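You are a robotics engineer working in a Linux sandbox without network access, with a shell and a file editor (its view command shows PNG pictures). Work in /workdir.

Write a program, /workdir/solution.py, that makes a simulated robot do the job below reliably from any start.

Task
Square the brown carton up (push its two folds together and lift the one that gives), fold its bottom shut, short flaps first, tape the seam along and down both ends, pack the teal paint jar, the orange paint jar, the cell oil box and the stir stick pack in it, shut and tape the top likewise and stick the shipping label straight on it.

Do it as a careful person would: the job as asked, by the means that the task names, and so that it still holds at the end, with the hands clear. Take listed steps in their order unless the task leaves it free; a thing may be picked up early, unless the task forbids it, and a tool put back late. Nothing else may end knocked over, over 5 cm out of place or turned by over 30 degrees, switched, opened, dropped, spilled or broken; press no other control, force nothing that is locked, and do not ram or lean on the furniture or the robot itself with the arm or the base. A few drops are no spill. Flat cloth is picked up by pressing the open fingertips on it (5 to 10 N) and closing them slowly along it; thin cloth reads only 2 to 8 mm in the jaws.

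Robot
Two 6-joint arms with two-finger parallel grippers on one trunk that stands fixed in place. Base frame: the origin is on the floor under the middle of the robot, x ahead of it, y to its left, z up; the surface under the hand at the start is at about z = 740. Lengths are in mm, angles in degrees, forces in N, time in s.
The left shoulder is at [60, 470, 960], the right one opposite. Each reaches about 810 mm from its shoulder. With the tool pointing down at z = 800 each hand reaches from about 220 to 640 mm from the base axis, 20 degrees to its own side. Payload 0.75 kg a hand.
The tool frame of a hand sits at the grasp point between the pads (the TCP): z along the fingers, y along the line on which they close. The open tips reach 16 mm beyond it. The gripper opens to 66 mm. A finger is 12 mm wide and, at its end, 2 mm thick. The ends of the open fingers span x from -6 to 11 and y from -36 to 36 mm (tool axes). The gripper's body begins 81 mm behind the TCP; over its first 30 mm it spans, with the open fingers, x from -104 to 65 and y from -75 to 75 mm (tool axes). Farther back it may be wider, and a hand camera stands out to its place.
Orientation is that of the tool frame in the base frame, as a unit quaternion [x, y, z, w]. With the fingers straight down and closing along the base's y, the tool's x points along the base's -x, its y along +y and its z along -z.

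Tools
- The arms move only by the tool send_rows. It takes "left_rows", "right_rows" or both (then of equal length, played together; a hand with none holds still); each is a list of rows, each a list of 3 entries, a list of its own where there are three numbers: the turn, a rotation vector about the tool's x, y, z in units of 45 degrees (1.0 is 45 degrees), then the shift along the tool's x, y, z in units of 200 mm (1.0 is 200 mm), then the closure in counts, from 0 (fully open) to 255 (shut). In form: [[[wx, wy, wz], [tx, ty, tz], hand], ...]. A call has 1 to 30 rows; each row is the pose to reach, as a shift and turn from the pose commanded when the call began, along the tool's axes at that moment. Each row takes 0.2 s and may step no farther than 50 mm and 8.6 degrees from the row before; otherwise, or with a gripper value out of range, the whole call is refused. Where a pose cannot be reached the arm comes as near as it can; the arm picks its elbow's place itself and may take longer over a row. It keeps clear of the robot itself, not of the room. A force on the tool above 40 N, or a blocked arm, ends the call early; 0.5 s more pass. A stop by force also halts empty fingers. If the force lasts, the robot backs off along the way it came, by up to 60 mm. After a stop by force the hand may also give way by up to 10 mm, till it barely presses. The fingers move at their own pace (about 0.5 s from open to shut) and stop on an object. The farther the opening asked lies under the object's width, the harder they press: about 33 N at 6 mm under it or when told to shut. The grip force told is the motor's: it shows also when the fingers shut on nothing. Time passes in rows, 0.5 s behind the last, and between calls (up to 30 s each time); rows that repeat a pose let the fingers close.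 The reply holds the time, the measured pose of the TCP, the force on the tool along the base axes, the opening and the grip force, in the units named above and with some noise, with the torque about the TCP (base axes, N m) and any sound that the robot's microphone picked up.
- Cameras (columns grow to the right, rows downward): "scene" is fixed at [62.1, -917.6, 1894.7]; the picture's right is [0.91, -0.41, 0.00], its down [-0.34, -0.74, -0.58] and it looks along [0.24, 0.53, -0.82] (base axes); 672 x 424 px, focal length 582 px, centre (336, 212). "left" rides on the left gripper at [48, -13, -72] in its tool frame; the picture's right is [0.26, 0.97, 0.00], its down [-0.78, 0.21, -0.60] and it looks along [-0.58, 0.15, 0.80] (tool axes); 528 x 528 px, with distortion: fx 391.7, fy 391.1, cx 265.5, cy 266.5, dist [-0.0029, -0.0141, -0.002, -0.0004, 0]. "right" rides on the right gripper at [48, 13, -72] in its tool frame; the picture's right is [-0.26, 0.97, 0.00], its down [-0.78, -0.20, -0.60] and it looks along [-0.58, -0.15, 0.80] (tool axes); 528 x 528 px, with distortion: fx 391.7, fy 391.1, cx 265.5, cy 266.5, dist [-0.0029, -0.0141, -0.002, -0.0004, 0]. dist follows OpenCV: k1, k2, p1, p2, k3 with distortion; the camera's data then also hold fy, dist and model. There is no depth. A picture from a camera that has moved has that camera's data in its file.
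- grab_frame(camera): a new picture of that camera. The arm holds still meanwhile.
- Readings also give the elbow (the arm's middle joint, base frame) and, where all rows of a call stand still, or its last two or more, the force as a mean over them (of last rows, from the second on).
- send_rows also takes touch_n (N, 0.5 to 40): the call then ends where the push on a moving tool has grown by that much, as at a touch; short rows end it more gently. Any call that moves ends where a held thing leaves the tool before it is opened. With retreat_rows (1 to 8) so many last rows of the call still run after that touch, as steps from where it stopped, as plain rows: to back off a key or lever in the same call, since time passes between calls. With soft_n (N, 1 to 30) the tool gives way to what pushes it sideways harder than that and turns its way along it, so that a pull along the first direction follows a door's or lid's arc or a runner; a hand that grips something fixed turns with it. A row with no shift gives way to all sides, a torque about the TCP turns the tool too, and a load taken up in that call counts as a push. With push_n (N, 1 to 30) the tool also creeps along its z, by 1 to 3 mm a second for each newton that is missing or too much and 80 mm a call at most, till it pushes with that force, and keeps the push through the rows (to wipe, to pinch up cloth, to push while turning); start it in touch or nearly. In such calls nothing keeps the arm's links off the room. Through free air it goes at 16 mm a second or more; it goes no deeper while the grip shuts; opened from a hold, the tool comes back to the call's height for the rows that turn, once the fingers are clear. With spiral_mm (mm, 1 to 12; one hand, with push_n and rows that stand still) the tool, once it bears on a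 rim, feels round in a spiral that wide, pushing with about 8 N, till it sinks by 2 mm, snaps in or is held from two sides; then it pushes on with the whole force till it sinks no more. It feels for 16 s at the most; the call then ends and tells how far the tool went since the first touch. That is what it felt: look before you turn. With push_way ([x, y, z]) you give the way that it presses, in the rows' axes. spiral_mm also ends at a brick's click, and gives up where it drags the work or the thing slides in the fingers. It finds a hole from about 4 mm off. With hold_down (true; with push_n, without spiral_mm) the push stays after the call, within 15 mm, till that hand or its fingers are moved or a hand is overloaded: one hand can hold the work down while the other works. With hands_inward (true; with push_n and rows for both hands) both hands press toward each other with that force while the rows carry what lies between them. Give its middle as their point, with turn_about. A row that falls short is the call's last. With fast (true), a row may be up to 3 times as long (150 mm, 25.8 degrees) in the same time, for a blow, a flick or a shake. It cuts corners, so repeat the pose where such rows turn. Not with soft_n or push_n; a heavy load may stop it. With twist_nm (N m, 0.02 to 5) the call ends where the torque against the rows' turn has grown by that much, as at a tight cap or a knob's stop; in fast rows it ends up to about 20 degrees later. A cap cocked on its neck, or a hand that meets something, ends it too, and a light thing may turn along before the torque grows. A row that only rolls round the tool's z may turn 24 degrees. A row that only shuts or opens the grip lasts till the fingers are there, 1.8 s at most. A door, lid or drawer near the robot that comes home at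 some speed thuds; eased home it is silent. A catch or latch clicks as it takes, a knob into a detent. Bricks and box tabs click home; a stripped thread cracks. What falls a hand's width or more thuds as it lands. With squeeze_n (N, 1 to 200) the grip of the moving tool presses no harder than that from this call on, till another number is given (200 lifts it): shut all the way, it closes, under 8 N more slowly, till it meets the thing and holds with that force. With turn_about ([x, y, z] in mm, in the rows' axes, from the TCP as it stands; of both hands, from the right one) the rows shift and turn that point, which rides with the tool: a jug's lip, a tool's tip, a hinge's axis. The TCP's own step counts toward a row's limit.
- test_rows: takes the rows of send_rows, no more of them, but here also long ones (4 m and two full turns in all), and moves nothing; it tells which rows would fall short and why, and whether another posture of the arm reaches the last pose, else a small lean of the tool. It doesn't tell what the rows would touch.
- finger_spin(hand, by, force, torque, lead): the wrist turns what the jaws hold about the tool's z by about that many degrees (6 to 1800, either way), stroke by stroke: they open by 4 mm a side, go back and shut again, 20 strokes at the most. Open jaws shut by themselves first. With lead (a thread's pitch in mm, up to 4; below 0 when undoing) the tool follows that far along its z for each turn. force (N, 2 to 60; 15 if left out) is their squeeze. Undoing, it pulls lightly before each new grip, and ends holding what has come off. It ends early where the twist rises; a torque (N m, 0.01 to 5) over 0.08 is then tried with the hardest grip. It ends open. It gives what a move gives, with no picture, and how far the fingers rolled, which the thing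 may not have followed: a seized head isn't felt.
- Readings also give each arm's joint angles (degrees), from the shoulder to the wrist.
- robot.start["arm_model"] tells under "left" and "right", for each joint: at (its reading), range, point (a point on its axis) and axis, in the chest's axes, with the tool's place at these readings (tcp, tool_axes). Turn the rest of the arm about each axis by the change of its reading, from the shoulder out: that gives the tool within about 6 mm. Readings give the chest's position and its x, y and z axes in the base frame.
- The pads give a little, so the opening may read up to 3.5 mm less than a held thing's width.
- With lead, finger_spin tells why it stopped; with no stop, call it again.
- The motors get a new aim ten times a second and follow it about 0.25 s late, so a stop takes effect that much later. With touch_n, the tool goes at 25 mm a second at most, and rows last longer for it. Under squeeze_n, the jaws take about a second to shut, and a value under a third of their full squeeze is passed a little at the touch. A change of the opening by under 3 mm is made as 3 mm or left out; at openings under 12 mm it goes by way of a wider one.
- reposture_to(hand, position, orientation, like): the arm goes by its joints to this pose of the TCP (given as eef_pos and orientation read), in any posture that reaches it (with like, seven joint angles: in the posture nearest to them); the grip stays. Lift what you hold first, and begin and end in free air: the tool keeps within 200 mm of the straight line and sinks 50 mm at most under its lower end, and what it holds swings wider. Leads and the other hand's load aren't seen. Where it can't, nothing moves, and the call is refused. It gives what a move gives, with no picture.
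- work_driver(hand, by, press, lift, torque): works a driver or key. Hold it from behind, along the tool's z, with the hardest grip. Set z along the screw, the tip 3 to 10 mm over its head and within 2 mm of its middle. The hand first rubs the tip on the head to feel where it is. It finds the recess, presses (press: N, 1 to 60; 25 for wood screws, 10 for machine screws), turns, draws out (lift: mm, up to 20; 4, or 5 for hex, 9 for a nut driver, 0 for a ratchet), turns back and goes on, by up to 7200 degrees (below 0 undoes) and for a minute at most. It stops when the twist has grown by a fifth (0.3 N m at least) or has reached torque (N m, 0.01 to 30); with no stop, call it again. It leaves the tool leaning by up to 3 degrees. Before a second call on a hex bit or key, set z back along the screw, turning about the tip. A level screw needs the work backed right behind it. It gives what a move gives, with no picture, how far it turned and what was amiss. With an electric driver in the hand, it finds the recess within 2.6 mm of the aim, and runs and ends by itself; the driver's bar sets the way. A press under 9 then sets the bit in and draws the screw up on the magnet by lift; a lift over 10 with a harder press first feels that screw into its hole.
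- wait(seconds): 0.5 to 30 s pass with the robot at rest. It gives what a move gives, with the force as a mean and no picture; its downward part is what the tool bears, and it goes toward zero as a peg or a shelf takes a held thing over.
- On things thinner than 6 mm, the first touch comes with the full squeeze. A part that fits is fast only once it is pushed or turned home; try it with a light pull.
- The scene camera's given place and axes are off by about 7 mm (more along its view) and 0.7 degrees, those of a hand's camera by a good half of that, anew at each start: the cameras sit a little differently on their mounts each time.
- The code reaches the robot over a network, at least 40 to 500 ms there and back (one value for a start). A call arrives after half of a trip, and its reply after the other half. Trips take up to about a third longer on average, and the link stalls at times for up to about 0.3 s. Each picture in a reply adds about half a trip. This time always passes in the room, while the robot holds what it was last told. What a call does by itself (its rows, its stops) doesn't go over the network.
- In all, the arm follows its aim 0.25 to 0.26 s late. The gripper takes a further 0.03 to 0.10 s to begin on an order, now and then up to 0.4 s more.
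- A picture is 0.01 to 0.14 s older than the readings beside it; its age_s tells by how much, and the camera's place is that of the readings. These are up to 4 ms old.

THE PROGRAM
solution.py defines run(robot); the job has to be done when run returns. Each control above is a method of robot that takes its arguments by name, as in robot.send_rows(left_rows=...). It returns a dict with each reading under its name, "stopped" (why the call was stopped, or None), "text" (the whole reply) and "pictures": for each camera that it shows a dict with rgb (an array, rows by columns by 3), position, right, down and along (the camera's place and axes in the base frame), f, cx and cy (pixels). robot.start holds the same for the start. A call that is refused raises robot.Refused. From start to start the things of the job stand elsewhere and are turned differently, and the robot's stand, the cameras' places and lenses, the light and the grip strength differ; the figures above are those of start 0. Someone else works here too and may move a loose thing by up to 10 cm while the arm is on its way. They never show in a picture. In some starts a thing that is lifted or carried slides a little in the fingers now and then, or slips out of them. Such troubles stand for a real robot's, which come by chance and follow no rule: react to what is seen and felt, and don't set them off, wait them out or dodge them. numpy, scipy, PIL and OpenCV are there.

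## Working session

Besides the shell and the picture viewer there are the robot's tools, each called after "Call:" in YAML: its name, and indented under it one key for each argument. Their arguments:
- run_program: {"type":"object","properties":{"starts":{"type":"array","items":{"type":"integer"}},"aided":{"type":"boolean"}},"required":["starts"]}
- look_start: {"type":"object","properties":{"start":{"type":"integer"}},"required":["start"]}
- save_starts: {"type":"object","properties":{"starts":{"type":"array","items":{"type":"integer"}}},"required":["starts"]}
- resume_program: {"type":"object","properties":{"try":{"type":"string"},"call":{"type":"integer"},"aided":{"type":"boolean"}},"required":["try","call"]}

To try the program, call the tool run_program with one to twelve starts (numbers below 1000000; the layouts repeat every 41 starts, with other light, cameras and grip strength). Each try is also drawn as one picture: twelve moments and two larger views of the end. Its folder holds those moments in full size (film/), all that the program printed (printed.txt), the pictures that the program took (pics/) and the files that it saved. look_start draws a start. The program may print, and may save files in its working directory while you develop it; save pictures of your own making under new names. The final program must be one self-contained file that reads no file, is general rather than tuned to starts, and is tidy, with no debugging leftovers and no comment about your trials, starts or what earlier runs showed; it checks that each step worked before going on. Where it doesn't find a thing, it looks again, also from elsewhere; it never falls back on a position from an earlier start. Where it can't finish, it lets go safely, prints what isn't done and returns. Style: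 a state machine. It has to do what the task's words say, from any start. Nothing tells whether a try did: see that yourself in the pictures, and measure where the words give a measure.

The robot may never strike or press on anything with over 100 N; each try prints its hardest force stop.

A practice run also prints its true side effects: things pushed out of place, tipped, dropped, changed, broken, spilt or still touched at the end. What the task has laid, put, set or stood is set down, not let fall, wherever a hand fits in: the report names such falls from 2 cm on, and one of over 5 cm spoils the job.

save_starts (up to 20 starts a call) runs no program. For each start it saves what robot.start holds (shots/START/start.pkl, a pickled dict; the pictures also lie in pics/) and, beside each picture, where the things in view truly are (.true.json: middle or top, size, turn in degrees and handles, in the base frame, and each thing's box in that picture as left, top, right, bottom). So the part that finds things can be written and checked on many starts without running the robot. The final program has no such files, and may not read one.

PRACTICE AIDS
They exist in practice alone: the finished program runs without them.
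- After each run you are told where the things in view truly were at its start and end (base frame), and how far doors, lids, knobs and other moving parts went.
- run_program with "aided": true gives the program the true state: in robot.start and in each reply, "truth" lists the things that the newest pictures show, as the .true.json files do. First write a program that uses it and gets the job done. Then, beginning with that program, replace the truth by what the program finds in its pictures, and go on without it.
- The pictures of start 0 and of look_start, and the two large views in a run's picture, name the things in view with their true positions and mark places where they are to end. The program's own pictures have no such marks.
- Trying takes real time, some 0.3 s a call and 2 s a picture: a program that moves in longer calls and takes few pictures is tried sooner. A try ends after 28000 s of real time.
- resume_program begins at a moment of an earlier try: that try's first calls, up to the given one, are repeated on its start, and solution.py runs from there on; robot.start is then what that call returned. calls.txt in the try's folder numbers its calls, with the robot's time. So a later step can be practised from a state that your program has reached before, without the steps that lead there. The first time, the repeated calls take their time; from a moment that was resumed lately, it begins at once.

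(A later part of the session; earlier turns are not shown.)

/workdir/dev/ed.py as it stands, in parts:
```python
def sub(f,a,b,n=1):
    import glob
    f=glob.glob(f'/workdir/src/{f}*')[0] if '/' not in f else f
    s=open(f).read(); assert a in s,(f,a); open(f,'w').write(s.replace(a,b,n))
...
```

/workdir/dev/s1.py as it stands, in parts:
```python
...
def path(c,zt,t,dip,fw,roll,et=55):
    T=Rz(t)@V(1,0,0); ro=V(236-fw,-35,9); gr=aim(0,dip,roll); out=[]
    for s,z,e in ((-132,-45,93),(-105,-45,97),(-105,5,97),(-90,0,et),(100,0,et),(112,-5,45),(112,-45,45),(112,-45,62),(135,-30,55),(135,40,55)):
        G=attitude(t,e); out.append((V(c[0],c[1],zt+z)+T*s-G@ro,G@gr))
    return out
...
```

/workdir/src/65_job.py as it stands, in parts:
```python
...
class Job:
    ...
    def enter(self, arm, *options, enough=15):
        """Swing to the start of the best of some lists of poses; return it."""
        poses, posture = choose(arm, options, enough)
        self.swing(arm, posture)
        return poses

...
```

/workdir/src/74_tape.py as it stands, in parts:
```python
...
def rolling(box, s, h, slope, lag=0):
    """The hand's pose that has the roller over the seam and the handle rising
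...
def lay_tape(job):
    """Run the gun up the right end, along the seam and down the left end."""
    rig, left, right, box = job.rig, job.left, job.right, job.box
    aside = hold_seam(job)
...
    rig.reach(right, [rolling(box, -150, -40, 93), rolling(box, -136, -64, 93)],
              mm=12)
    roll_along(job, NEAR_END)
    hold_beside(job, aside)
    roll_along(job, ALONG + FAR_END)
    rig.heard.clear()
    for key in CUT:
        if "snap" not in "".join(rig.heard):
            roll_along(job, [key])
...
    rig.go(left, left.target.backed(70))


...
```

```bash
cd /workdir; cat src/70_erect.py src/72_flaps.py src/74_tape.py
```

```text
# ---------------------------------------------------------------- erecting

def stand_for(job, top):
    """Where the carton stands to be packed and have its short flaps folded."""
    return Box(job.spot[0] - 10, STAND_Y, 95, top)


def approach(fold, outward, axes):
    return [tips_at(fold + 10 * outward + up * UP, axes) for up in (100, 0)]


def blocking_ways(left, values):
    """The left hand's options to hold against the flat carton's left fold."""
    flat = frame(values)
    fold, (along, deep, _) = flat.at((-FLAT_HALF[0], 0, 2.5)), flat.R.T
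    radial = azimuth(fold - left.shoulder)
    return [approach(fold, -along, axes)
            + [tips_at(fold + 70 * along + 150 * UP, turn(-28 * deep) @ axes)]
            for share in (0, .25)
            for axes in [aim(values[2] + share * (radial - values[2]), 64, -90)]]


def open_carton(job):
    """Push the two folds together and lift the right one, which gives."""
    rig, left, right = job.rig, job.left, job.right
    values = job.seen[FLAT.name]
    flat, yaw = frame(values), values[2]
    u, deep, _ = flat.R.T
    giving = flat.at((FLAT_HALF[0], 0, 8.5))
    left.grip = right.grip = SHUT
    blocking = job.enter(left, *blocking_ways(left, values))
    pushing = job.enter(right, *[
        approach(giving, u, axes) + [tips_at(giving - 150 * u + 140 * UP, axes)]
        for roll in (0, 180) for dip in (88, 78)
        for axes in [turn(24 * deep) @ aim(yaw + 90, dip, roll)]])
    job.confirm(FLAT, left, right, None)

    def press(pose, force, **options):
        rig.move(left.target, pose, push={left: force * u, right: -force * u},
                 **options)
        return norm(left.tips - right.tips)

    def gives(left_up, right_up):
        """The tips must bear at the height of the creases to get a lever."""
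        ready = blocking[1].raised(left_up), pushing[1].raised(right_up)
        rig.move(*ready, mm=25)
        rig.settle(left, right, within=1, tries=2)
        touching = ready[1].shifted(-13 * u)
        rig.move(ready[0].shifted(13 * u), touching, mm=6, relax=False)
        span = press(touching, 9)
        for force, lift in ((14, 10), (18, 22), (22, 36), (25, 48), (27, 62)):
            if press(touching.raised(lift), force) < span - 5.5:
                return force * (right.tips[2] > TABLE + 25)
        press(touching, 9)
        return 0

    force = gives(0, 0) or gives(1.5, -2) or gives(-1.5, 1.5) or gives(0, -5)
    require(force, "the fold did not give")
    touching = pushing[1]
    hinge = left.tips + (LONG + 2) * u + UP
    holding = left.target
    below = 2

    def corners(angle, tilt):
        """Both tips at the folds, the tube opened and rolled by two angles."""
        low = hinge + (LONG + 2) * (sin(tilt) * UP - cos(tilt) * u) - UP
        high = (hinge + (SHORT * cos(angle - tilt) + 3) * u
                + (SHORT * sin(angle - tilt) - below) * UP)
        return (tips_at(low, turn(-.6 * tilt * deep) @ holding.R),
                tips_at(high, touching.R))

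    for angle, share in ((32, .45), (46, .3), (60, .25), (72, .25)):
        press(corners(angle, 0)[1], share * force, mm=12)
        out, up = (right.tips - hinge) @ np.c_[u, UP]
        if angle > 40:
            below = 2 + np.clip(np.sqrt(SHORT ** 2 - (out - 3) ** 2) - up, 0, 20)
    for angle, tilt, force in ((80, 7, 7), (92, 18, 7), (106, 29, 7),
                               (120, 38, 7), (134, 47, 8),
                               (115, 33, 5), (95, 15, 2), (80, 2, 0)):
        rig.move(*corners(angle, tilt), mm=12,
                 push={left: force * u, right: -force * u})
    back = right.target.shifted(65 * u)
    rig.move(holding.backed(15), back, mm=15)
    rig.move(blocking[0], back.raised(50))
    job.heaps = [(flat.at((-60, 0, SHORT)), 170)]
    skew = job.locate(LYING, (*values, 78), left, right, distance=480)[3]
    require(skew > 55, "the carton has sunk flat again")


def stand_carton(job):
    """Take the lying tube by its upper near flap and hang it bottom up."""
    rig, left, right = job.rig, job.left, job.right
    values = job.seen[LYING.name]
    flat, (yaw, skew) = frame(values), values[2:]
    deep = flat.R[:, 1]
    job.park(left)
    edge = flat.at((SHORT * (cos(skew) - .5), -FLAT_HALF[1], SHORT * sin(skew) + 5))
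    stand = stand_for(job, ON_FLAPS)
    hang = stand.at(0, 84, 113)

    def way(roll):
        axes = aim(yaw + 90, 32, roll)
        bite = Pose(edge + 30 * deep + 8 * UP, axes)
        return [Pose(edge - 20 * deep + 150 * UP, axes),
                Pose(edge - 20 * deep + 35 * UP, axes), bite,
                bite.raised(125), Pose(hang + vec(-100, 0, 20), aim(5, 45, roll)),
                Pose(hang + vec(-50, 0, 25), aim(5, 70, roll)),
                Pose(hang, aim(5, 96, roll))]

    right.grip = OPEN
    poses = job.enter(right, way(-90), way(90))
    job.confirm(LYING, right, None)
    rig.go(right, poses[1:3], mm=12)
    right.grip = SHUT
    rig.go(right, poses[2].raised(25), mm=8)
    rig.go(right, poses[3], mm=15)
    rig.go(right, poses[4:], mm=15, deg=4)
    set_down(job, stand)


def set_down(job, box):
    """Stand the carton that hangs from its far flap on a place."""
    rig, right = job.rig, job.right
    axes = min((box.aim(-90, 90, roll) for roll in (-90, 90)),
               key=lambda axes: norm(rotvec(axes.T @ right.target.R)))
    down = tips_at(box.at(0, 77, FLAP - 29), axes)
    rig.go(right, [down.raised(15), down], mm=15)
    rig.grip(right, closure(30))
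    rig.go(right, down.raised(60))
    job.stands(box)


def push_left_short(job):
    """Fold the left short flap while the right hand holds the far flap. The
    open jaws, close to the side that is held, keep the tube square."""
    rig, left, box = job.rig, job.left, job.box

    def way(roll):
        def stroke(angles, radius, n):
            return [tips_at(box.on_short(LEFT, angle, radius, n),
                            box.aim(180, 32 + angle / 11, roll))
                    for angle in angles]

        return (stroke([-55], 85, 40)
                + stroke((-20, -4, 10, 23, 36, 49, 60), 58, 40)
                + stroke([5], 58, 40)
                + stroke((5, 35, 55, 75, 93, 110, 70), 43, 0)
                + [stroke([70], 43, 0)[0].backed(80)])

    left.grip = closure(36)
    poses = job.enter(left, way(180), way(0))
    rig.reach(left, poses[1])
    rig.track(left=poses[2:8], limit=22)
    rig.go(left, poses[8:10], mm=20)
    rig.track(left=poses[10:-2], limit=22)
    rig.go(left, poses[-2:], mm=20)


def hand_over(job):
    """The left hand takes the near flap; the right one lets its flap go."""
    rig, left, right, box = job.rig, job.left, job.right, job.box
    vice = job.enter(left, *[
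        [pose.backed(70), pose] for roll in (180, 0)
        for pose in [tips_at(box.at(77, -77, 42), box.aim(180, 27, roll))]])
    rig.settle(left)
    rig.go(left, vice[1], mm=14)
    rig.grip(left, SHUT)
    rig.grip(right, closure(30))
    rig.go(right, Pose(right.target.p + 72 * UP - 8 * box.across,
                       turn(8 * box.along) @ right.target.R))


def inside(box, end, inset, h, n=14, lean=0):
    """The pose with the fingertips so far from an end wall, between the long
    flaps, and leaning toward that wall."""
    return tips_at(box.at(end * (LONG / 2 - inset), n, h),
                   turn(lean * end * box.across) @ box.aim(-90, 80))


def push_right_short(job):
    rig, left, right, box = job.rig, job.left, job.right, job.box

    def stroke(angles, n):
        return [tips_at(box.on_short(RIGHT, angle, 58, n), box.aim(-90, 80))
                for angle in angles]

    right.grip = SHUT
    job.enter(right, [inside(box, RIGHT, -35, 100, -50),
                      inside(box, RIGHT, -30, 50, -50),
                      inside(box, LEFT, 12, -45, lean=14)])
    rig.reach(right, inside(box, RIGHT, -28, 52, -50))
    rig.track([left.target], stroke((-5, 15, 33, 50, 60), -50))
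    rig.go(right, stroke([5], -50) + stroke([5], 14), mm=20)
    rig.track([left.target], stroke((35, 55, 75), 14))


def crease(job, end):
    """Press a short flap deep into the carton, so that it stays flat."""
    rig, left, right, box = job.rig, job.left, job.right, job.box
    rig.go(right, inside(box, end, 36, 0), mm=15)
    rig.track([left.target], [inside(box, end, inset, h, lean=14) for inset, h in (
        (34, -17), (28, -29), (20, -37), (13, -41), (8, -42), (5, -42), (5, -42))],
        limit=25)
    inset = LONG / 2 - end * (right.tips - box.centre) @ box.along
    rig.go(right, [inside(box, end, 36, -25), inside(box, end, 55, 55)], mm=20)
    require(inset < 17, "a short flap does not go in far enough")


def fold_shorts(job):
    """Fold both short flaps while a long flap is held, and take the carton to
    the place where it is taped."""
    rig, right = job.rig, job.right
    stand = stand_for(job, job.box.top)
    job.find_box()
    if (norm(job.box.centre - stand.centre) > 40
            or abs(job.box.seam - stand.seam) > 14):
        take_flap(job, NEAR)
        carry(job, stand)
        job.find_box()
    take_flap(job, FAR)
    push_left_short(job)
    hand_over(job)
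    job.flaps = (0, 0, 55, 0)
    job.find_box(right)
    push_right_short(job)
    job.flaps = SHORTS_DOWN
    crease(job, RIGHT)
    rig.go(right, inside(job.box, LEFT, 36, 55))
    crease(job, LEFT)
    rig.go(right, inside(job.box, RIGHT, 80, 100))
    take_flap(job, NEAR, check=False)
    leave_vice(job)
    carry(job, Box(*job.spot[:2], SEAM, job.box.top))


def take_flap(job, side, check=True):
    rig, right, box = job.rig, job.right, job.box
    right.grip = closure(40)
    pinch = job.enter(right, *[
        [tips_at(box.at(0, 77 * side, FLAP + up), box.aim(-90, 90, roll))
         for up in (20, -50)] for roll in (90, -90)])
    rig.settle(right)
    if check:
        job.confirm(standing_tube(box.top), job.left, None)
    rig.go(right, pinch[1], mm=15)
    rig.grip(right, SHUT)


def leave_vice(job):
    rig, left = job.rig, job.left
    rig.grip(left, closure(30))
    rig.go(left, [left.target.backed(55), left.target.backed(75).raised(50)])
    job.park(left)


def carry(job, box):
    """Move the carton to a place by the flap in the right hand, and let go."""
    rig, right, old = job.rig, job.right, job.box
    lift = 22 if box.top == ON_FLAPS else 0
    start = right.target.raised(lift)
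    way = [start.turned(rot_z(share * (box.seam - old.seam)), old.centre)
           .shifted(share * (box.centre - old.centre))
           for share in np.linspace(0, 1, 5)]
    rig.go(right, way, mm=14, deg=5)
    rig.reach(right, way[-1].raised(-.85 * lift), mm=12)
    rig.grip(right, closure(30))
    rig.go(right, right.target.raised(75))
    job.stands(box)


def fold_longs(job):
    """Fold the far long flap against the right hand, then the near one while
    the left hand bears down on the far one."""
    job.find_box()
    rig, left, right, box = job.rig, job.left, job.right, job.box
    arc = ((-28, 54), (-8, 54), (8, 53), (24, 50), (40, 47), (56, 46), (72, 47),
           (88, 50))

    def stroke(side, axes):
        poses = [tips_at(box.on_long(side, *key, 10), axes) for key in arc]
        return [poses[0].backed(70), *poses, poses[-1].backed(100)]

    def fold(arm, side, poses):
        for (angle, _), pose in zip(arc[1:], poses[2:]):
            push = (angle > 0) * (-4 - angle / 18) * (
                side * cos(angle) * box.across + sin(angle) * UP)
            require(rig.track(**{arm.name: [pose]}, gain=.5, mm=10,
                              push={arm: push}), "a long flap jams")

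    left.grip = right.grip = SHUT
    near = job.enter(right, *[stroke(NEAR, box.aim(az, 50, roll))
                              for az in (-60, -90) for roll in (0, 180)])
    far = job.enter(left, *[stroke(FAR, box.aim(az, 49, roll))
                            for az in (115, 135, 150) for roll in (-90, 90)])
    brace = tips_at(box.on_long(NEAR, 5, 36, 10), near[0].R)
    rig.move(far[1], near[1], mm=20)
    rig.go(right, brace, mm=10)
    rig.settle(left, right)
    fold(left, FAR, far)
    rig.move(far[-2], push={left: -20 * UP - 5 * box.across}, relax=False)
    rig.go(right, near[1], mm=10)
    fold(right, NEAR, near)
    rig.go(right, near[-1], mm=15)
    rig.move(far[-2], push={left: -10 * UP}, relax=False)
    rig.go(left, far[-1], mm=15)
    job.flaps = SPRUNG


# ---------------------------------------------------------------- taping

ROLLER = vec(236, -35, 0)       # in the gun's axes, from its handle's middle
BITE = vec(40, 0, -4)
GRIP = Pose(vec(39, 0, -6), aim(0, 37, 180))    # once the gun has drooped
GUN_OUTLINE = [(x, y, z) for z in (-29, 29) for x, y in (
    (248, -35), (236, -47), (189, 25), (173, 64), (134, 80), (95, 64))]

# The roller's way: s, h, the handle's slope, how far the gun yields in the
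# grip, the lean of the surface's normal toward the left end, and the force.
NEAR_END = ((-120, -66, 93, 1, -90, 1), (-119, -62, 93, 6.5, -90, 6),
            (-119, -44, 93, 6.5, -90, 6), (-119, -26, 93, 6.5, -90, 6),
            (-119, -10, 93, 6.5, -90, 6), (-121, -8, 92, 1, -90, 0),
            (-120, 8, 87, 1, -90, 0), (-110, 16, 80, 1, 0, 0),
            (-100, 11, 74, 1, 0, 6), (-82, 10, 70, 1, 0, 9),
            (-55, 10, 66, 2, 0, 9))
ALONG = ((-25, 10, 66, 2, 0, 9), (10, 10, 65, 2, 0, 9), (45, 10, 63, 2, 0, 9),
         (75, 10, 60, 2, 0, 8), (101, 10, 57, 2, 0, 7))
FAR_END = ((104, 13, 55, 0, 0, 0), (121, 10, 51, 0, 0, 0),
           (124, -12, 45, 0, 0, 0), (119, -14, 42, -2, 90, 1),
           (119, -14, 41, -5.5, 90, 6), (119, -30, 41, -5.5, 90, 6),
           (119, -48, 41, -5.5, 90, 6), (119, -70, 41, -5.5, 90, 6))
CUT = ((119, -70, 52, -5.5, 90, 5), (122, -70, 60, -5.5, 90, 5),
       (125, -70, 68, -5.5, 90, 5))


def take_gun(job):
    rig, right = job.rig, job.right
    gun = frame(job.find_again(GUN, right, distance=360), HANDLE_HEIGHT)
    right.grip = OPEN
    poses = job.enter(right, *[
        [bite.raised(110), bite.raised(22), bite]
        for off in (0, 5, -5, 10, -10)
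        for bite in [gun.then(Pose(BITE, aim(off, 55, 180)))]], enough=5)
    job.confirm(GUN, right)
    job.gun_home = right.goal, poses[2]
    rig.reach(right, poses[1], mm=20)
    rig.track(right=[poses[2].raised(8), poses[2]])
    rig.grip(right, SHUT)
    right.carry(4.3, GRIP.local(vec(115, 10, 0)), GRIP.local(vec(*GUN_OUTLINE)))
    right.pusher = GRIP.local(ROLLER)
    rig.go(right, poses[0], mm=12)


def return_gun(job):
    rig, right = job.rig, job.right
    above, bite = job.gun_home
    job.swing(right, above)
    rig.go(right, bite.raised(55), mm=15)
    right.carry()
    rig.go(right, bite, mm=8)
    rig.grip(right, OPEN)
    rig.go(right, bite.raised(110), mm=20)


def rolling(box, s, h, slope, lag=0):
    """The hand's pose that has the roller over the seam and the handle rising
    ahead by a slope, when the gun yields in the grip by the angle lag."""
    def axes(angle):
        down = -cos(angle) * box.along - sin(angle) * UP
        return np.c_[down, np.cross(down, box.across), -box.across]

    return Pose(box.at(s, 0, h) - axes(slope) @ (ROLLER - GRIP.p),
                axes(slope + lag) @ GRIP.R)


def roll_along(job, way):
    rig, right, box = job.rig, job.right, job.box
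    for s, h, slope, lag, lean, force in way:
        normal = sin(lean) * box.along + cos(lean) * UP
        rig.play(rig.plan(None, rolling(box, s, h, slope, lag), 6, 2.5),
                 push={right: -force * normal})
        rig.learn(right, .35)


def hold_seam(job):
    """Press both long flaps down with the open jaws of the left hand.

    Returns the way on which that hand can later make room for the gun.
    """
    rig, left, box = job.rig, job.left, job.box
    left.grip = OPEN
    poses = job.enter(left, *[
        [tips_at(box.at(62, n, h), box.aim(180, dip)) for n, h in (
            (0, 85), (0, 55), (0, 42), (0, 30), (0, 18), (0, 9), (0, 4),
            (0, 34), (75, 39))]
        + [tips_at(box.at(15, 54, h), box.aim(115, 49, roll)) for h in (30, -1)]
        for dip in (42, 34) for roll in (-90, 90)])
    rig.settle(left)
    rig.track(left=poses[1:7])
    rig.move(poses[6], push={left: -20 * UP}, relax=False)
    return poses[7:]


def hold_beside(job, way):
    """Move the left hand off the seam and press on the far flap."""
    rig, left = job.rig, job.left
    rig.go(left, way[0], mm=8)
    left.grip = SHUT
    rig.reach(left, way[1:3], mm=15)
    rig.go(left, way[3], mm=8, relax=False)
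    rig.move(way[3], push={left: -15 * UP}, relax=False)


def lay_tape(job):
    """Run the gun up the right end, along the seam and down the left end."""
    rig, left, right, box = job.rig, job.left, job.right, job.box
    aside = hold_seam(job)
    job.enter(right, [rolling(box, -165, 10, 90)]
              + [rolling(box, *key[:4]) for key in NEAR_END + ALONG + FAR_END])
    rig.reach(right, [rolling(box, -150, -40, 93), rolling(box, -136, -64, 93)],
              mm=12)
    roll_along(job, NEAR_END)
    hold_beside(job, aside)
    roll_along(job, ALONG + FAR_END)
    rig.heard.clear()
    for key in CUT:
        if "snap" not in "".join(rig.heard):
            roll_along(job, [key])
    rig.go(right, [rolling(box, 150, -60, 60), rolling(box, 150, 70, 65),
                   rolling(box, -60, 70, 65)], mm=15)
    rig.go(left, left.target.backed(70))


def tape(job):
    """Tape the seam along and down both ends, and see that it holds."""
    job.find_box()
    take_gun(job)
    lay_tape(job)
    return_gun(job)
    job.flaps = ALL_DOWN
    job.find_box()
```

```bash
cd /workdir; cat src/76_pack.py src/78_label.py src/90_main.py; cat dev/hook.py; cat dev/s.sh dev/d.sh dev/ed.py
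```

```text
# ---------------------------------------------------------------- packing

def turn_over(job):
    """Carry the carton to its stand between the fingertips of both hands, which
    press on its end walls, and roll it over there."""
    rig, left, right, box = job.rig, job.left, job.right, job.box
    place = stand_for(job, ON_BOTTOM)
    depth, gap, seam = 69, 44, place.seam
    steep, flat = 64, 11        # in between, the tips' corners do not grip
    start = box.at(0, 0, -depth)
    low, high, end = (vec(*place.centre[:2], z)
                      for z in (start[2], TABLE + 155, TABLE + depth))

    def hand(arm, twist, centre, seam, dip, roll=0, out=0):
        az = seam if arm is right else seam + 180
        middle = centre - (HALF_LONG - 1 + out) * heading(az)
        level = tips_at(middle, aim(az, 0, twist + arm.side * roll))
        return level.turned(aim(az, dip) @ aim(az, 0).T,
                            middle + (gap / 2 + 1) * UP)

    def course(sense):
        return ([(start + up * UP, box.seam, steep, 0, 16) for up in (70, 0)]
                + [(start + up * UP, box.seam, steep) for up in (0, 14)]
                + [((start + low) / 2 + 14 * UP, (box.seam + seam) / 2, steep),
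                   (low + 10 * UP, seam, 55), (low, seam, 45), (low, seam, flat)]
                + [(high, seam, 0, sense * roll) for roll in (0, 60, 120, 180)]
                + [(end + up * UP, seam, flat, 180) for up in (12, -2)])

    def easiest(arm, sense):
        return max([(margin, twist) for twist in (90, -90)
                    for margin, _ in branches(arm, [
                        hand(arm, twist, *key) for key in course(sense)])],
                   default=(-1, 90))

    rated = {sense: [easiest(arm, sense) for arm in rig.arms]
             for sense in (1, -1)}
    sense = max(rated, key=lambda sense: min(rated[sense]))
    keys = course(sense)

    def both(*keys):
        return [[hand(arm, twist, *key) for key in keys]
                for arm, (_, twist) in zip(rig.arms, rated[sense])]

    def squeeze(key, force=10, mm=12):
        inward = force * heading(key[1])
        rig.move(*both(key), relax=False, push={left: -inward, right: inward},
                 mm=mm, deg=5)
        require(norm(left.pose.p - right.pose.p)
                > norm(left.target.p - right.target.p) - 13,
                "the carton slipped from between the hands")

    left.grip = right.grip = closure(gap)
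    for arm, poses in zip(rig.arms, both(*keys)):
        job.enter(arm, poses)
    rig.move(*both(keys[1]), mm=20)
    rig.settle(left, right)
    squeeze(keys[2], force=3, mm=5)
    for key in keys[2:]:
        squeeze(key)
    rig.move(*both((end, seam, flat, 180, 8)), mm=5)
    rig.move(*both((end + 40 * UP, seam, 20, 180, 14),
                   (end + 130 * UP, seam, 25, 180, 35)))
    job.flaps = ALL_UP
    job.stands(place)


def holding(good, foot, depth, axes):
    """The pose with the fingertips so deep below the top of a good."""
    middle = foot + (good.size[2] - depth / 2) * UP
    return tips_at(middle - depth / 2 * axes[:, 2] / axes[2, 2], axes)


def sides(good, thing):
    """The azimuths in which the fingers can point to take a good."""
    if good.round:
        return range(5, 360, 30)
    return azimuth(thing.R[:, 0]) + vec(0, 180)


def pick(job, arm, good, foot, ways):
    """Take a good that stands so high. ways(its pose) gives the options, each
    a list of poses from above the grasp on; the chosen one is returned."""
    rig, shape = job.rig, good_shape(good, foot)
    thing = frame(job.find_again(shape, arm, distance=300), foot)
    arm.grip = closure(good.size[1] + 18)
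    poses = job.enter(arm, *ways(thing))[1:]
    rig.reach(arm, poses[0].raised(45), mm=20)
    seen = frame(job.confirm(shape, arm, within=8), foot)
    poses[0] = poses[0].shifted(seen.p - thing.p)
    require(rig.track(**{arm.name: [poses[0].raised(up) for up in (28, 14, 0)]},
                      limit=20), f"the fingers met the {good.name}")
    rig.grip(arm, SHUT, squeeze_n=14)
    arm.carry(1, outline=[(x, 0, 45) for x in (-50, 50)])
    return poses


def bring(job, arm, good, way, mm=20):
    job.rig.go(arm, way, mm=mm)
    require(abs(arm.gap - good.size[1]) < 8, f"the {good.name} is not held")


def release(job, arm, good, place):
    rig = job.rig
    bring(job, arm, good, place.raised(22), mm=12)
    rig.settle(arm)
    rig.track(**{arm.name: [place.raised(10)]})
    rig.go(arm, place, mm=5, relax=False)
    arm.carry()
    rig.grip(arm, closure(good.size[1] + 9), squeeze_n=200)
    rig.go(arm, place.raised(30), mm=10, relax=False)


def pass_on(job, good):
    """The left hand sets a good down beside the carton."""
    left, box = job.left, job.box
    relay = box.at(208, 0, TABLE - box.top)

    def ways(thing):
        return [[grasp.raised(90), grasp, grasp.raised(55), put.raised(63), put]
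                for dip in (80, 70, 90) for roll in (0, 180)
                for az in sides(good, thing)
                for grasp in [holding(good, thing.p, 20, aim(az, dip, roll))]
                for put in [holding(good, relay, 20, box.aim(-90, dip, roll))]]

    poses = pick(job, left, good, BOARD_TOP, ways)
    bring(job, left, good, poses[1], mm=12)
    bring(job, left, good, poses[2])
    release(job, left, good, poses[3])
    job.seen[good.name] = vec(*relay[:2], box.seam - 90)
    job.rig.go(left, poses[3].shifted(40 * box.along + 110 * UP))
    job.park(left)


def close_up(job, n):
    """Push the box that lies beside the jars up to them."""
    rig, right, box = job.rig, job.right, job.box
    axes = turn(-23 * box.across) @ box.aim(-90, 66)
    poses = [tips_at(box.at(-s, n, TABLE + height - box.top), axes)
             for s, height in ((62, 60), (78, 52), (78, 37), (66, 37), (56, 37))]
    right.grip = SHUT
    rig.reach(right, poses[:2], mm=10, deg=4)
    rig.track(right=poses[2:], gain=.5)
    rig.go(right, poses[3:0:-2], mm=10, relax=False)


def stow(job, good):
    """The right hand puts a good from beside the carton into it."""
    right, box = job.right, job.box
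    s, n, height = good.place
    lean = turn(min(0, s / 4) * box.across)
    put = holding(good, box.at(s, n, TABLE + height - box.top), 14,
                  lean @ box.aim(good.facing, good.dip))
    over = put.shifted((200 - height) * UP - s / 2 * box.along)

    def ways(thing):
        az = min(sides(good, thing),
                 key=lambda az: abs(wrap(az - box.seam + 90)))
        grasp = holding(good, thing.p, 14, aim(az, good.dip))
        lifted = grasp.raised(200)
        between = Pose((lifted.p + over.p) / 2,
                       box.aim(good.facing / 2 - 45, good.dip))
        return [[lifted, grasp, lifted, between, over, put.raised(50), put]]

    poses = pick(job, right, good, 0, ways)
    bring(job, right, good, poses[0].raised(20), mm=8)
    bring(job, right, good, poses[1:4])
    bring(job, right, good, poses[4], mm=14)
    release(job, right, good, put)
    if s < 0:
        close_up(job, n)
    job.rig.go(right, over)


def pack(job):
    for good in GOODS:
        if good not in job.packed:
            job.find_box()
            pass_on(job, good)
            stow(job, good)
            job.packed.append(good)


# ---------------------------------------------------------------- the label

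LABEL_LINE = -34        # beside the seam, on the near flap


def label_way(box, off, roll):
    """The hand's way that lets the label's free end touch first and then lays
    the rest down taut. The fingers point off the label's length by an angle."""
    return [tips_at(box.at(s, LABEL_LINE, h), box.aim(180 + off, 20, roll))
            for s, h in ((26, 80), (26, 47), (33, 32), (38, 18), (41, 5))]


def take_label(job):
    """Pinch the end that stands out from the feeder and peel the label off."""
    rig, left = job.rig, job.left
    label = frame(job.find_again(LABEL, left, distance=300), LABEL_HEIGHT)
    along = label.R[:, 0]

    def way(off, roll):
        bite = tips_at(label.at((-41, 0, -1)),
                       aim(azimuth(along) + off, 20, roll))
        return [bite.shifted(up * UP - back * along) for back, up in (
            (40, 60), (35, 0), (0, 0), (10, 25), (30, 115))
        ] + label_way(job.box, off, roll)

    left.grip = closure(24)
    grips = [(off, roll) for off in (-20, -35, -5, 10) for roll in (90, -90)]
    options = [way(*grip) for grip in grips]
    poses = job.enter(left, *options, enough=8)
    job.label_grip = grips[[o is poses for o in options].index(True)]
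    rig.reach(left, poses[1])
    rig.go(left, poses[2], mm=8, relax=False)
    rig.grip(left, SHUT)
    rig.go(left, poses[3], mm=5)
    rig.go(left, poses[4], mm=10)


def lay_label(job):
    rig, left = job.rig, job.left
    poses = label_way(job.box, *job.label_grip)
    rig.reach(left, poses[0], mm=20)
    rig.go(left, poses[1:], mm=5, relax=False)


def rub_label(job):
    """Rub the label down; the left hand lets go once the far end is fast."""
    rig, left, right, box = job.rig, job.left, job.right, job.box

    def at(s, h, roll):
        return tips_at(box.at(s, LABEL_LINE, h), box.aim(0, 64, roll))

    def rub(s):
        rig.go(right, tips_at(box.at(s, LABEL_LINE, 2), axes), mm=8,
               push={right: -9 * UP}, relax=False)

    right.grip = closure(52)
    poses = job.enter(right, *[
        [at(-48, 50, roll), at(-48, 8, roll), at(50, 2, roll)]
        for roll in (0, 180)])
    axes = poses[0].R
    rig.reach(right, poses[1], mm=15)
    rub(-48)
    rub(-15)
    rig.grip(left, closure(10))
    rig.go(left, [left.target.backed(22).raised(3),
                  left.target.backed(30).raised(60)], mm=8)
    job.park(left)
    rub(50)
    rig.go(right, right.target.raised(15))
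    rig.grip(right, closure(16))
    rub(50)
    rub(-48)
    rig.go(right, poses[0])


def stick_label(job):
    take_label(job)
    lay_label(job)
    rub_label(job)
    job.find_box()


# ---------------------------------------------------------------- the states

State = namedtuple("State", "action then after_trouble")
STATES = {
    "calibrate": State(lambda job: calibrate(job.rig), "survey", None),
    "survey": State(survey, "clear space", None),
    "clear space": State(clear_space, "bring carton", None),
    "bring carton": State(bring_flat, "square up", None),
    "square up": State(open_carton, "stand up", "bring carton"),
    "stand up": State(stand_carton, "fold bottom short flaps", None),
    "fold bottom short flaps": State(fold_shorts, "fold bottom long flaps", None),
    "fold bottom long flaps": State(fold_longs, "tape bottom", None),
    "tape bottom": State(tape, "turn over", None),
    "turn over": State(turn_over, "pack", None),
    "pack": State(pack, "fold top short flaps", None),
    "fold top short flaps": State(fold_shorts, "fold top long flaps", None),
    "fold top long flaps": State(fold_longs, "tape top", None),
    "tape top": State(tape, "stick label", None),
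    "stick label": State(stick_label, "restore board", None),
    "restore board": State(restore_board, None, None)}

"dev only: logging, truth, resume"
import sys,glob,json,pickle,os; sys.path.insert(0,'/workdir/dev')
from core import *
import core
class D: yaw=0; n=0; T={}; verbose=True; log={}; job=None; moved=()
def P(*a):
    with open('log.txt','a') as f: print(*a,file=f)
def I(v): return '['+' '.join('%d'%round(x) for x in v)+']'
def key(r): return (r.get('t'),tuple(r['left_eef_pos']),tuple(r['right_eef_pos']))
def truth(r):
    for t in r.get('truth') or []:
        if not t.get('fixed'):
            t['fixed']=1
            for k in('centre','top'):
                if k in t: t[k]=list(rot_z(D.yaw)@t[k])
            if 'yaw' in t: t['yaw']+=D.yaw
        t['n']=D.n; D.T[t['name'].replace('brown carton ','')]=t
def angles(full=False):
    T={n:t for n,t in D.T.items() if t['n']==D.n}
    g=lambda n:('%d'%T[n]['now'] if n in T else '-')
    w=[T[n]['now'] if n!='back wall' else 180-T[n]['now'] for n in ('left wall','right wall','back wall') if n in T]
    o='W'+('%d'%w[0] if w else '-')
    for e in ('bottom','top')[:1+(full or getattr(D,'top',False))]:
        s=','.join(g(f'{a} {e} flap') for a in ('left','right','front','back'))
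        if s.strip('0,-'): o+=' '+e[0].upper()+':'+s
    if 'inside' in T and (full or getattr(D,'inside',False)): o+=' in'+I(T['inside']['top']+[T['inside']['yaw']])
    return o
class Proxy:
    def __init__(s,robot): s._r=robot; s.start=robot.start; s.Refused=robot.Refused
    def __getattr__(s,name):
        f=getattr(s._r,name)
        def call(**kw):
            r=f(**kw)
            if name=='test_rows': return r
            D.n+=1; truth(r)
            if name=='grab_frame':
                c=kw['camera']; pic=r['pictures'][c]; D.last=f'L{D.n:03d}_{c}'
            if r.get('heard'): P('    heard',D.n,r['heard'])
            if 'out of reach' in r.get('text',''): P('    SHORT',D.n,[l[:200] for l in r['text'].split('\n') if 'out of reach' in l])
            if r.get('stopped'): P('    STOPPED',D.n,r['stopped'][:100])
            return r
        return call
Rig.__getstate__=lambda s:{k:v for k,v in s.__dict__.items() if k not in('robot','reply')}
def save(rig):
    D.log[key(rig.reply)]=pickle.dumps((D.job,D.n,D.T,{k:v for k,v in rig.reply.items() if k!='pictures'}))
    with open('states.bin','ab') as f: pickle.dump((D.n,key(rig.reply),D.log[key(rig.reply)]),f)
def load(f):
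    out=[]
    with open(f,'rb') as fh:
        while True:
            try: out.append(pickle.load(fh))
            except Exception: return out
def wrapm(name,after):
    f=getattr(Rig,name)
    def g(s,*a,**k):
        try: r=f(s,*a,**k); return r
        finally: after(s,a,locals().get('r'))
    setattr(Rig,name,g)
def dry(): return getattr(D,"dry",False)
def after_play(s,a,r):
    save(s); D.played=D.n
    if D.verbose: P(f'#{D.n}',' '.join(f"{m.name[0]} {I(m.tips)} e{I(m.tips-m.target.at((0,0,16)))} F{I(m.force)} g{m.gap:.0f}" for m in a[0]),angles())
def after_look(s,a,v):
    if v is None: return
    cv2.imwrite(D.last+'.png',v.rgb[:,:,::-1]); d=dict(v.__dict__); d.pop('rgb'); d['arm']=v.arm and v.arm.name; d['truth']=[t for t in D.T.values() if t['n']==D.n]; d['arms']=[(m.q,m.gap) for m in s.arms]; d['state']=getattr(D.job,'state',None)
    pickle.dump(d,open(D.last+'.pkl','wb'))
wrapm('play',after_play); wrapm('wait',lambda s,a,r:save(s)); wrapm('look',after_look)
class Holder: pass
def begin(robot,make=None):
    "the job object: new, or restored from the moment that is resumed"
    px=Proxy(robot); r=robot.start
    if r['t']>0:
        best=(1e9,None,None); k0=key(r)
        for f in sorted(glob.glob('/workdir/runs/*/states.bin'),reverse=True)[:80]:
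            for n,k,v in load(f):
                d=abs(k[0]-k0[0])*2+np.abs(vec(*k[1],*k[2])-vec(*k0[1],*k0[2])).sum()
                if d<best[0]-1e-6 or (f==best[1] and abs(d-best[0])<1e-6): best=(d,f,v)
            if best[0]<1e-6: break
        D.job,D.n,D.T,_=pickle.loads(best[2])
        px.start=dict(r,pictures=pickle.load(open('/workdir/shots/0/start.pkl','rb'))['pictures'])
        if not isinstance(D.job,Job):
            old=D.job.rig; D.job=Job(px); D.job.rig=old; D.job.left,D.job.right=old.arms
        for k,v in Job(px).__dict__.items(): D.job.__dict__.setdefault(k,v)
        for a in D.job.rig.arms:
            for k,v in Arm(a.name).__dict__.items(): a.__dict__.setdefault(k,v)
        D.job.rig.robot=px; D.job.rig.take(r); P('resumed from',best[1],D.n,'dist %.1f'%best[0])
    elif make: D.job=make(px)
    else: D.job=Job(px)
    truth(r); return D.job
def view(f):
    "a saved look"
    f=f[:-4] if f[-4]=='.' else f; v=View.__new__(View); v.__dict__.update(pickle.load(open(f+'.pkl','rb'))); v.rgb=np.ascontiguousarray(cv2.imread(f+'.png')[:,:,::-1]); v.file=f
    if hasattr(v,'dist'): v.rgb=cv2.undistort(v.rgb,v.lens,v.dist)
    v.arm=v.arm and Arm(v.arm); return v
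core.P=P
def tlook(job):
    v=D.verbose; job.rig.look(); return D.T
def wall_angle():
    c=[(t['n'],t['now'] if n!='back wall' else 180-t['now']) for n,t in D.T.items() if n in('left wall','right wall','back wall')]
    return max(c)[1]
def parts(): P('    ',{k.replace(' wall',''):I(v['centre']) for k,v in D.T.items() if 'wall' in k and v['n']>=D.n-1})
def flaps(e='bottom'): return [D.T[f'{a} {e} flap']['now'] for a in ('left','right','front','back')]
def gunlog():
    j=D.job; t=D.T.get('red tape gun'); R=j.right
    if not t or t['n']!=D.n or not R.held: return ''
    hd=rot_z(D.yaw)@vec(*t['handles'][0]); d=unit(vec(*t['centre'])-hd); G0=R.pose.R@GRIP.R.T
    gz=unit(G0[:,2]-d*(d@G0[:,2])); G=np.c_[d,np.cross(gz,d),gz]@rot_z(-10.2); r=hd+G@ROLLER; b=j.box; A=np.c_[b.along,b.across,UP]
    return ' roller'+I((r-b.centre)@A)+' e%.0f'%np.degrees(np.arctan2(-G[2,0],-G[:,0]@b.along))+' turn%s'%rotvec(G0.T@G)[1:].round(1)+' bite'+I((R.pose.p-hd)@G)+' F'+I(R.force@A)+' g%.1f'%R.gap
def after_play2(s,a,r):
    if getattr(D,'gun',0): P(f'#{D.n}',gunlog(),' '.join(f"{m.name[0]} e{I((m.tips-m.target.at((0,0,16)))@np.c_[D.job.box.along,D.job.box.across,UP])}" for m in a[0]),angles())
wrapm('play',after_play2)
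def why(arm,poses):
    m=Arm.margin; Arm.margin=lambda s,q:0
    qs=[(arm.postures(p) or [np.zeros(6)])[0] for p in poses]; Arm.margin=m
    for k in range(6): P('!',arm.name[0],'q%d'%(k+1),I(np.array(qs)[:,k]))
core.why=why
def goodslog():
    b=D.job.box; P('   ',[(g.name[:4],I((vec(*t['centre'])-b.centre)@np.c_[b.along,b.across]),t['foot_top_z'][0],t['tilt'],round(t['yaw'])) for g in GOODS for t in [D.T[g.name]] if t['n']>D.n-3 and t['centre'][1]<30],angles())

def true_values(shape,v):
    n=shape.name; T=D.T
    try:
        if n in('flat carton','opened carton'):
            t=T['inside']; return [*(vec(*t['top'])+rot_z(t['yaw'])@vec(75,44.5,0))[:2],t['yaw'],wall_angle()][:len(v)]
        if n=='carton':
            t=T['inside']; W=wall_angle(); u=heading(t['yaw']); bot=D.job.box.top>TABLE+150; nn=np.cross(UP,u)*(1 if bot else -1)
            c=vec(*t['top'])+75*cos(W)*u+75*(sin(W)-1)*nn
            return [*c[:2],t['yaw']]
        t=T[{'label':'shipping label','tape gun':'red tape gun'}.get(n,n)]
        return [*(t['handles'][0] if 'gun' in n else t['centre'])[:2],t['yaw']+90*('oil' in n or 'label' in n)]
    except Exception: return None
def versus(shape,v):
    t=true_values(shape,v)
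    if t is None: return ''
    d=vec(*v[:len(t)])-t; d[2]=wrap(d[2],90 if shape is BOARD else shape.period); d[:2]-=getattr(D.job,'dshift',0); return 'd'+I(d)
fit0=core.fit
def fit1(*a,**k): r=fit0(*a,**k); D.q.append(r.quality); return r
core.fit=fit1; D.q=[]
def wrapj(name):
    f=getattr(Job,name)
    def g(j,shape,*a,**k):
        D.q=[]; r=None
        try: r=f(j,shape,*a,**k); return r
        except Moved:
            if not getattr(D,'lenient',0): raise
            P('  MOVED?',versus(shape,j.seen[shape.name])); return j.seen[shape.name]
        finally: P(f'  {name[:3]} #{D.n}',shape.name[:6],'q'+','.join('%d'%(100*q) for q in D.q),*(() if r is None else (I(r),versus(shape,r),angles(True).split(' in')[0] if shape.name=='carton' and name=='locate' else '')))
    setattr(Job,name,g)
wrapj('locate'); wrapj('confirm')
adj0=core.adjust
def adj1(v):
    r=adj0(v); lv=np.arange(-8,7.1,.25); z=r[3][:,2]-TABLE
    P('  cal agree %.2f sd %.2f'%(r[2],r[1][[0,3,4,12,15,16]].max()),'table %.1f'%lv[np.exp(-((z[:,None]-lv)/1.5)**2).sum(0).argmax()]); return r
core.adjust=adj1
def steps(job,first,last=None):
    s=first
    while s:
        job.state=s; save(job.rig); P(f'== {s} @{getattr(D,"played",D.n)}'); STATES[s].action(job)
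        if s=='survey' and D.T:
            sh=[FLAT,BOARD,LABEL]+[good_shape(g,8) for g in GOODS]; job.dshift=np.mean([job.seen[x.name][:2]-true_values(x,[0]*3)[:2] for x in sh],0); P('  shift',I(job.dshift),'spot',I(job.spot))
        if s==last: break
        s=STATES[s].then
    job.rig.wait(); P('END',D.n)
#!/bin/bash
# brief log of the runs given (default: last batch)
cd /workdir/runs; R=${1:-$(ls | tail -1 | cut -d_ -f1)}
for d in $(ls -d ${R}* ); do echo "## $d"; grep -v '^#' $d/log.txt | grep -v "heard.*rip" | grep -E "${G:-.}" | tail -${N:-200} | cut -c1-${W:-170}; done
#!/bin/bash
cd /workdir; python3 dev/dry.py "$@" 2>&1 | tail -${N:-8} | cut -c1-250
def sub(f,a,b,n=1):
    import glob
    f=glob.glob(f'/workdir/src/{f}*')[0] if '/' not in f else f
    s=open(f).read(); assert a in s,(f,a); open(f,'w').write(s.replace(a,b,n))
def put(f,name,text):
    "replace the top-level def/class `name` (or method 'Class.name') by text"
    import glob,ast
    f=glob.glob(f'/workdir/src/{f}*')[0] if '/' not in f else f
    s=open(f).read(); body=ast.parse(s).body
    for part in name.split('.'):
        node=[n for n in body if getattr(n,'name',None)==part][0]; body=node.body
    L=s.split('\n'); a=min([node.lineno]+[d.lineno for d in node.decorator_list])-1; b=node.end_lineno
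    if not text.strip():
        while b<len(L)-1 and not L[b].strip(): b+=1
    open(f,'w').write('\n'.join(L[:a]+(text.strip('\n').split('\n') if text.strip() else [])+L[b:]))
```

```bash
cd /workdir; python3 - <<'E'
import sys; sys.path.insert(0,'dev')
from ed import *
sub('74',"""    job.enter(right, [rolling(box, -165, 10, 90)]
              + [rolling(box, *key[:4]) for key in NEAR_END + ALONG + FAR_END])
""","""    away = [rolling(box, *key) for key in AWAY]
    job.enter(right, [rolling(box, -165, 10, 90)] + [
        rolling(box, *key[:4]) for key in NEAR_END + ALONG + FAR_END] + away)
""")
sub('74',"""    rig.go(right, [rolling(box, 150, -60, 60), rolling(box, 150, 70, 65),
                   rolling(box, -60, 70, 65)], mm=15)
""","""    rig.go(right, away, mm=15)
""")
sub('74',"""       (125, -70, 68, -5.5, 90, 5))
""","""       (125, -70, 68, -5.5, 90, 5))
AWAY = ((148, -60, 64), (142, 45, 72), (-60, 70, 68))
""")
E
dev/d.sh 107_start46 231; sed -n 225,233p runs/107_start46/calls.txt | cut -c1-150
```

```text
dry end 754
225 473.9 s send_rows
226 475.6 s send_rows
227 476.9 s send_rows
228 478.8 s send_rows
229 480.8 s send_rows
230 485.8 s send_rows
231 486.0 s grab_frame
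232 490.3 s send_rows
233 490.6 s grab_frame
```

Call:
resume_program:
  try: "107_start46"
  call: 229
  aided: true

```text
start 46: the program ran to its end; ended at 511 s after 15 calls; force stops 0; side effects: order board was pushed out of place; kit box back bottom is still touched; kit box front bottom is still touched; picture: runs/109_start46/film.png
truly, at the start (base frame, mm): brown carton middle [457.0, -317.0, 742.0], turned -59.0 degrees; teal paint jar middle [445.0, 121.0, 769.0], turned -96.0 degrees; brown carton inside top [419.0, -340.0, 818.0], turned -59.0 degrees; orange paint jar middle [434.0, 21.0, 769.0], turned -96.0 degrees; cell oil box middle [347.0, 146.0, 766.0], turned -96.0 degrees; stir stick pack middle [336.0, 44.0, 761.0], turned -96.0 degrees; shipping label middle [564.0, -69.0, 815.0], turned -80.0 degrees; order board middle [385.0, 77.0, 744.0], turned -96.0 degrees; brown carton left bottom flap middle [369.0, -335.0, 748.0], turned to 0.0 degrees (shut 90.0, open 0.0); brown carton front bottom flap middle [381.0, -362.0, 742.0], turned to 0.0 degrees (shut 90.0, open 0.0); brown carton left wall middle [441.0, -291.0, 748.0], turned to 2.0 degrees (shut 90.0, open 0.0); rumpled yellow t-shirt middle [607.0, 133.0, 776.0], its own corners (two of the hem, then the upper outer ends) [[607.0, 213.0, 742.0], [618.0, 140.0, 742.0], [515.0, 86.0, 741.0], [690.0, 188.0, 741.0]], the middle of its top edge [594.0, 51.0, 745.0], 19% lying open; label feeder middle [589.0, -65.0, 777.0], turned -80.0 degrees; brown carton left top flap middle [514.0, -247.0, 748.0], turned to 0.0 degrees (shut 90.0, open 0.0); brown carton front top flap middle [533.0, -271.0, 742.0], turned to 0.0 degrees (shut 90.0, open 0.0);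 brown carton back bottom flap middle [458.0, -491.0, 751.0], turned to 0.0 degrees (shut 90.0, open 0.0)
truly, at the end (base frame, mm): brown carton middle [297.0, -183.0, 866.0], turned -39.0 degrees; brown carton inside top [344.0, -123.0, 911.0], turned -39.0 degrees; orange paint jar middle [437.0, 89.0, 769.0], turned -97.0 degrees; shipping label middle [564.0, -69.0, 815.0], turned -80.0 degrees; brown carton front bottom flap middle [302.0, -175.0, 954.0], turned to 14.2 degrees (shut 90.0, open 0.0); brown carton back bottom flap middle [391.0, -75.0, 954.0], turned to 16.6 degrees (shut 90.0, open 0.0); brown carton back wall middle [398.0, -67.0, 866.0], turned to 92.6 degrees (shut 90.0, open 0.0); brown carton left bottom flap middle [292.0, -83.0, 910.0], turned to 95.1 degrees (shut 90.0, open 0.0); brown carton right bottom flap middle [402.0, -167.0, 909.0], turned to 96.3 degrees (shut 90.0, open 0.0); brown carton left wall middle [264.0, -58.0, 866.0], turned to 87.4 degrees (shut 90.0, open 0.0); brown carton right wall middle [431.0, -191.0, 866.0], turned to 87.4 degrees (shut 90.0, open 0.0); brown carton back top flap middle [398.0, -67.0, 778.0], turned to -0.5 degrees (shut 90.0, open 0.0); brown carton front top flap middle [299.0, -180.0, 778.0], turned to 4.7 degrees (shut 90.0, open 0.0); brown carton left top flap middle [264.0, -58.0, 781.0], turned to 0.0 degrees (shut 90.0, open 0.0); brown carton right top flap middle [430.0, -192.0, 781.0], turned to -0.0 degrees (shut 90.0, open 0.0); label feeder middle [589.0, -65.0, 777.0], turned -80.0 degrees
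truly, parts that move: brown carton left bottom flap turns from 90 (shut) to 0 (open) degrees: 0 at the start, 0 to 95.1 on the way, 95.1 at the end; brown carton front bottom flap turns from 90 (shut) to 0 (open) degrees: 0 at the start, -1.2 to 14.2 on the way, 14.2 at the end; brown carton left wall turns from 90 (shut) to 0 (open) degrees: 2 at the start, 2 to 87.4 on the way, 87.4 at the end; brown carton left top flap turns from 90 (shut) to 0 (open) degrees: 0 at the start, 0 to 0 on the way, 0 at the end; brown carton front top flap turns from 90 (shut) to 0 (open) degrees: 0 at the start, 0 to 4.7 on the way, 4.7 at the end; brown carton back bottom flap turns from 90 (shut) to 0 (open) degrees: 0 at the start, -7.8 to 16.6 on the way, 16.6 at the end; brown carton right bottom flap turns from 90 (shut) to 0 (open) degrees: 96.3 at the start, 96.3 to 96.3 on the way, 96.3 at the end; brown carton right wall turns from 90 (shut) to 0 (open) degrees: 87.4 at the start, 87.4 to 87.4 on the way, 87.4 at the end
```

```bash
cd /workdir; cut -c1-170 runs/109_start46/log.txt
```

```text
resumed from /workdir/runs/108_start46/states.bin 231 dist 0.0
== fold bottom long flaps @231
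#232 l [215 95 1114] e[1 0 -1] F[-2 1 -1] g66 W87 B:95,96,-1,-7 T:0,0,1,0
#234 r [221 -231 1190] e[0 -1 0] F[0 -1 -5] g66 W87 B:95,96,-1,-7 T:0,-,1,0
  loc #236 carton q76 [357 -122 140 0 -3 -6 88 88] d[0 1 -1] W87 B:95,96,-1,-7
#237 r [252 -232 1016] e[0 0 -1] F[3 5 3] g0 W87 B:95,96,-1,-7 T:0,0,1,-
#238 l [428 11 1018] e[-2 1 2] F[-11 8 -3] g0 W87 B:95,96,-1,-7 T:0,-,1,0
#239 l [418 -33 966] e[0 1 3] F[-8 8 0] g0 r [280 -199 962] e[-1 -1 -2] F[0 0 4] g0 W87 B:95,96,-1,-7 T:0,-,1,0
#240 r [298 -177 951] e[-1 -1 -2] F[-3 -5 0] g0 W87 B:95,96,0,-7 T:0,-,1,0
#241 l [419 -34 963] e[1 -1 0] F[-11 9 -2] g0 r [300 -175 954] e[0 1 1] F[-4 -4 -3] g0 W87 B:95,96,0,-7 T:0,-,1,0
#242 l [409 -46 968] e[2 1 -2] F[-10 10 -2] g0 W87 B:95,96,0,-5 T:0,-,1,0
#243 l [396 -60 970] e[-2 -1 0] F[-7 12 0] g0 W87 B:95,96,5,10 T:0,-,1,0
#244 l [396 -64 962] e[7 5 -1] F[5 4 4] g0 W87 B:95,96,6,14 T:0,-,2,0
#245 l [398 -66 949] e[15 11 -5] F[0 13 3] g0 W87 B:95,96,10,16 T:0,-,3,0
#246 l [400 -68 941] e[23 16 -3] F[7 9 7] g0 W87 B:95,96,14,16 T:0,-,4,0
FAILED 246 Trouble('a long flap jams') [('exp.py', 5), ('72_flaps.py', 167), ('72_flaps.py', 155), ('00_head.py', 27)]
```

```bash
cd /workdir; cut -c1-170 runs/108_start46/log.txt | tail -22; grep -n "def fold_longs" -A32 src_ctx9/72_flaps.py
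```

```text
#290 l [339 -34 952] e[-1 2 -1] F[1 -3 -5] g66 W87 B:92,96,-1,90
#291 l [409 -30 951] e[-2 0 2] F[-11 8 -1] g0 W87 B:92,96,-1,90
#292 l [412 -31 950] e[1 -1 1] F[-2 1 1] g0 W87 B:92,96,-1,90
#293 l [412 -29 919] e[1 1 1] F[1 -1 5] g0 W87 B:92,96,-1,90
#294 l [412 -29 918] e[1 1 1] F[-1 0 15] g0 W87 B:92,96,-1,90
#295 r [384 -57 1111] e[2 -1 0] F[-3 -9 -2] g22 W87 B:92,96,-1,90
#296 r [353 -29 1104] e[-1 0 -7] F[-3 -11 -7] g22 W87 B:92,96,-1,90
#297 r [321 2 1103] e[-3 2 -6] F[-3 -12 -9] g22 W87 B:94,96,-1,90
#298 r [295 29 1103] e[-2 2 -3] F[-1 -13 -10] g22 W87 B:93,96,-1,90
#299 r [270 53 1101] e[-2 1 -1] F[0 -9 -6] g22 W87 B:93,96,-1,90
#300 r [265 57 1110] e[0 -1 7] F[0 -15 -10] g22 W87 B:93,96,-1,90
#301 r [246 78 1100] e[1 0 6] F[0 -19 -11] g22 W87 B:93,96,-1,90
#302 r [229 92 1067] e[-1 0 5] F[-1 6 -1] g22 W87 B:92,96,-1,90
#303 r [224 96 1058] e[-5 2 4] F[-2 2 -2] g22 W88 B:92,96,-1,90
#304 r [230 94 1057] e[3 -1 4] F[-3 -12 -7] g23 W92 B:92,96,-1,90
#305 r [229 95 1041] e[2 0 3] F[-5 27 -2] g23 W92 B:92,96,-1,90
#306 r [229 96 1021] e[2 0 2] F[-6 27 -2] g23 W92 B:92,96,-1,90
#307 r [228 95 1002] e[1 0 5] F[-5 22 -3] g23 W92 B:92,96,-1,90
#308 r [244 76 1018] e[-5 2 1] F[-4 22 -2] g23 W92 B:92,96,-1,90
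#309 r [255 63 1032] e[-9 4 6] F[-5 20 1] g23 W92 B:92,96,-1,90
#310 r [268 49 1045] e[-13 6 11] F[-6 17 5] g23 W92 B:92,96,-1,90
FAILED 310 Trouble('the right arm cannot follow its path') [('exp.py', 5), ('74_tape.py', 129), ('74_tape.py', 120), ('20_rig.py', 98), ('20_rig.py', 93), ('20_rig.py', 8
117:def fold_longs(job):
118-    """Fold both long flaps, one with each hand."""
119-    rig, left, right, box = job.rig, job.left, job.right, job.box
120-
121-    def stroke(side, axes):
122-        poses = [tips_at(box.on_long(side, angle, radius, 10), axes)
123-                 for angle, radius in ((-28, 54), (-8, 53), (8, 51), (24, 48),
124-                                       (40, 45), (56, 44), (72, 45), (86, 47),
125-                                       (98, 47))]
126-        return ([poses[0].shifted(12 * side * box.across + 65 * UP)] + poses
127-                + [poses[4].raised(15), poses[4].raised(70)])
128-
129-    left.grip = right.grip = SHUT
130-    near = job.enter(right, *[stroke(NEAR, box.aim(az, 50, roll))
131-                              for az in (-60, -90) for roll in (0, 180)])
132-    far = job.enter(left, *[stroke(FAR, box.aim(az, dip, roll))
133-                            for az, dip in ((150, 45), (150, 35), (160, 30))
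134-                            for roll in (0, 180)])
135-    rig.move(far[1], near[1], mm=20)
136-    rig.settle(left, right)
137-    rig.track(far[2:7], near[2:7], limit=24)
138-    rig.move(far[7], near[7], mm=6)
139-    rig.track(far[8:-2], near[8:-2], limit=24)
140-    rig.move(far[-2:], near[-2:], mm=15)
141-
142-
```

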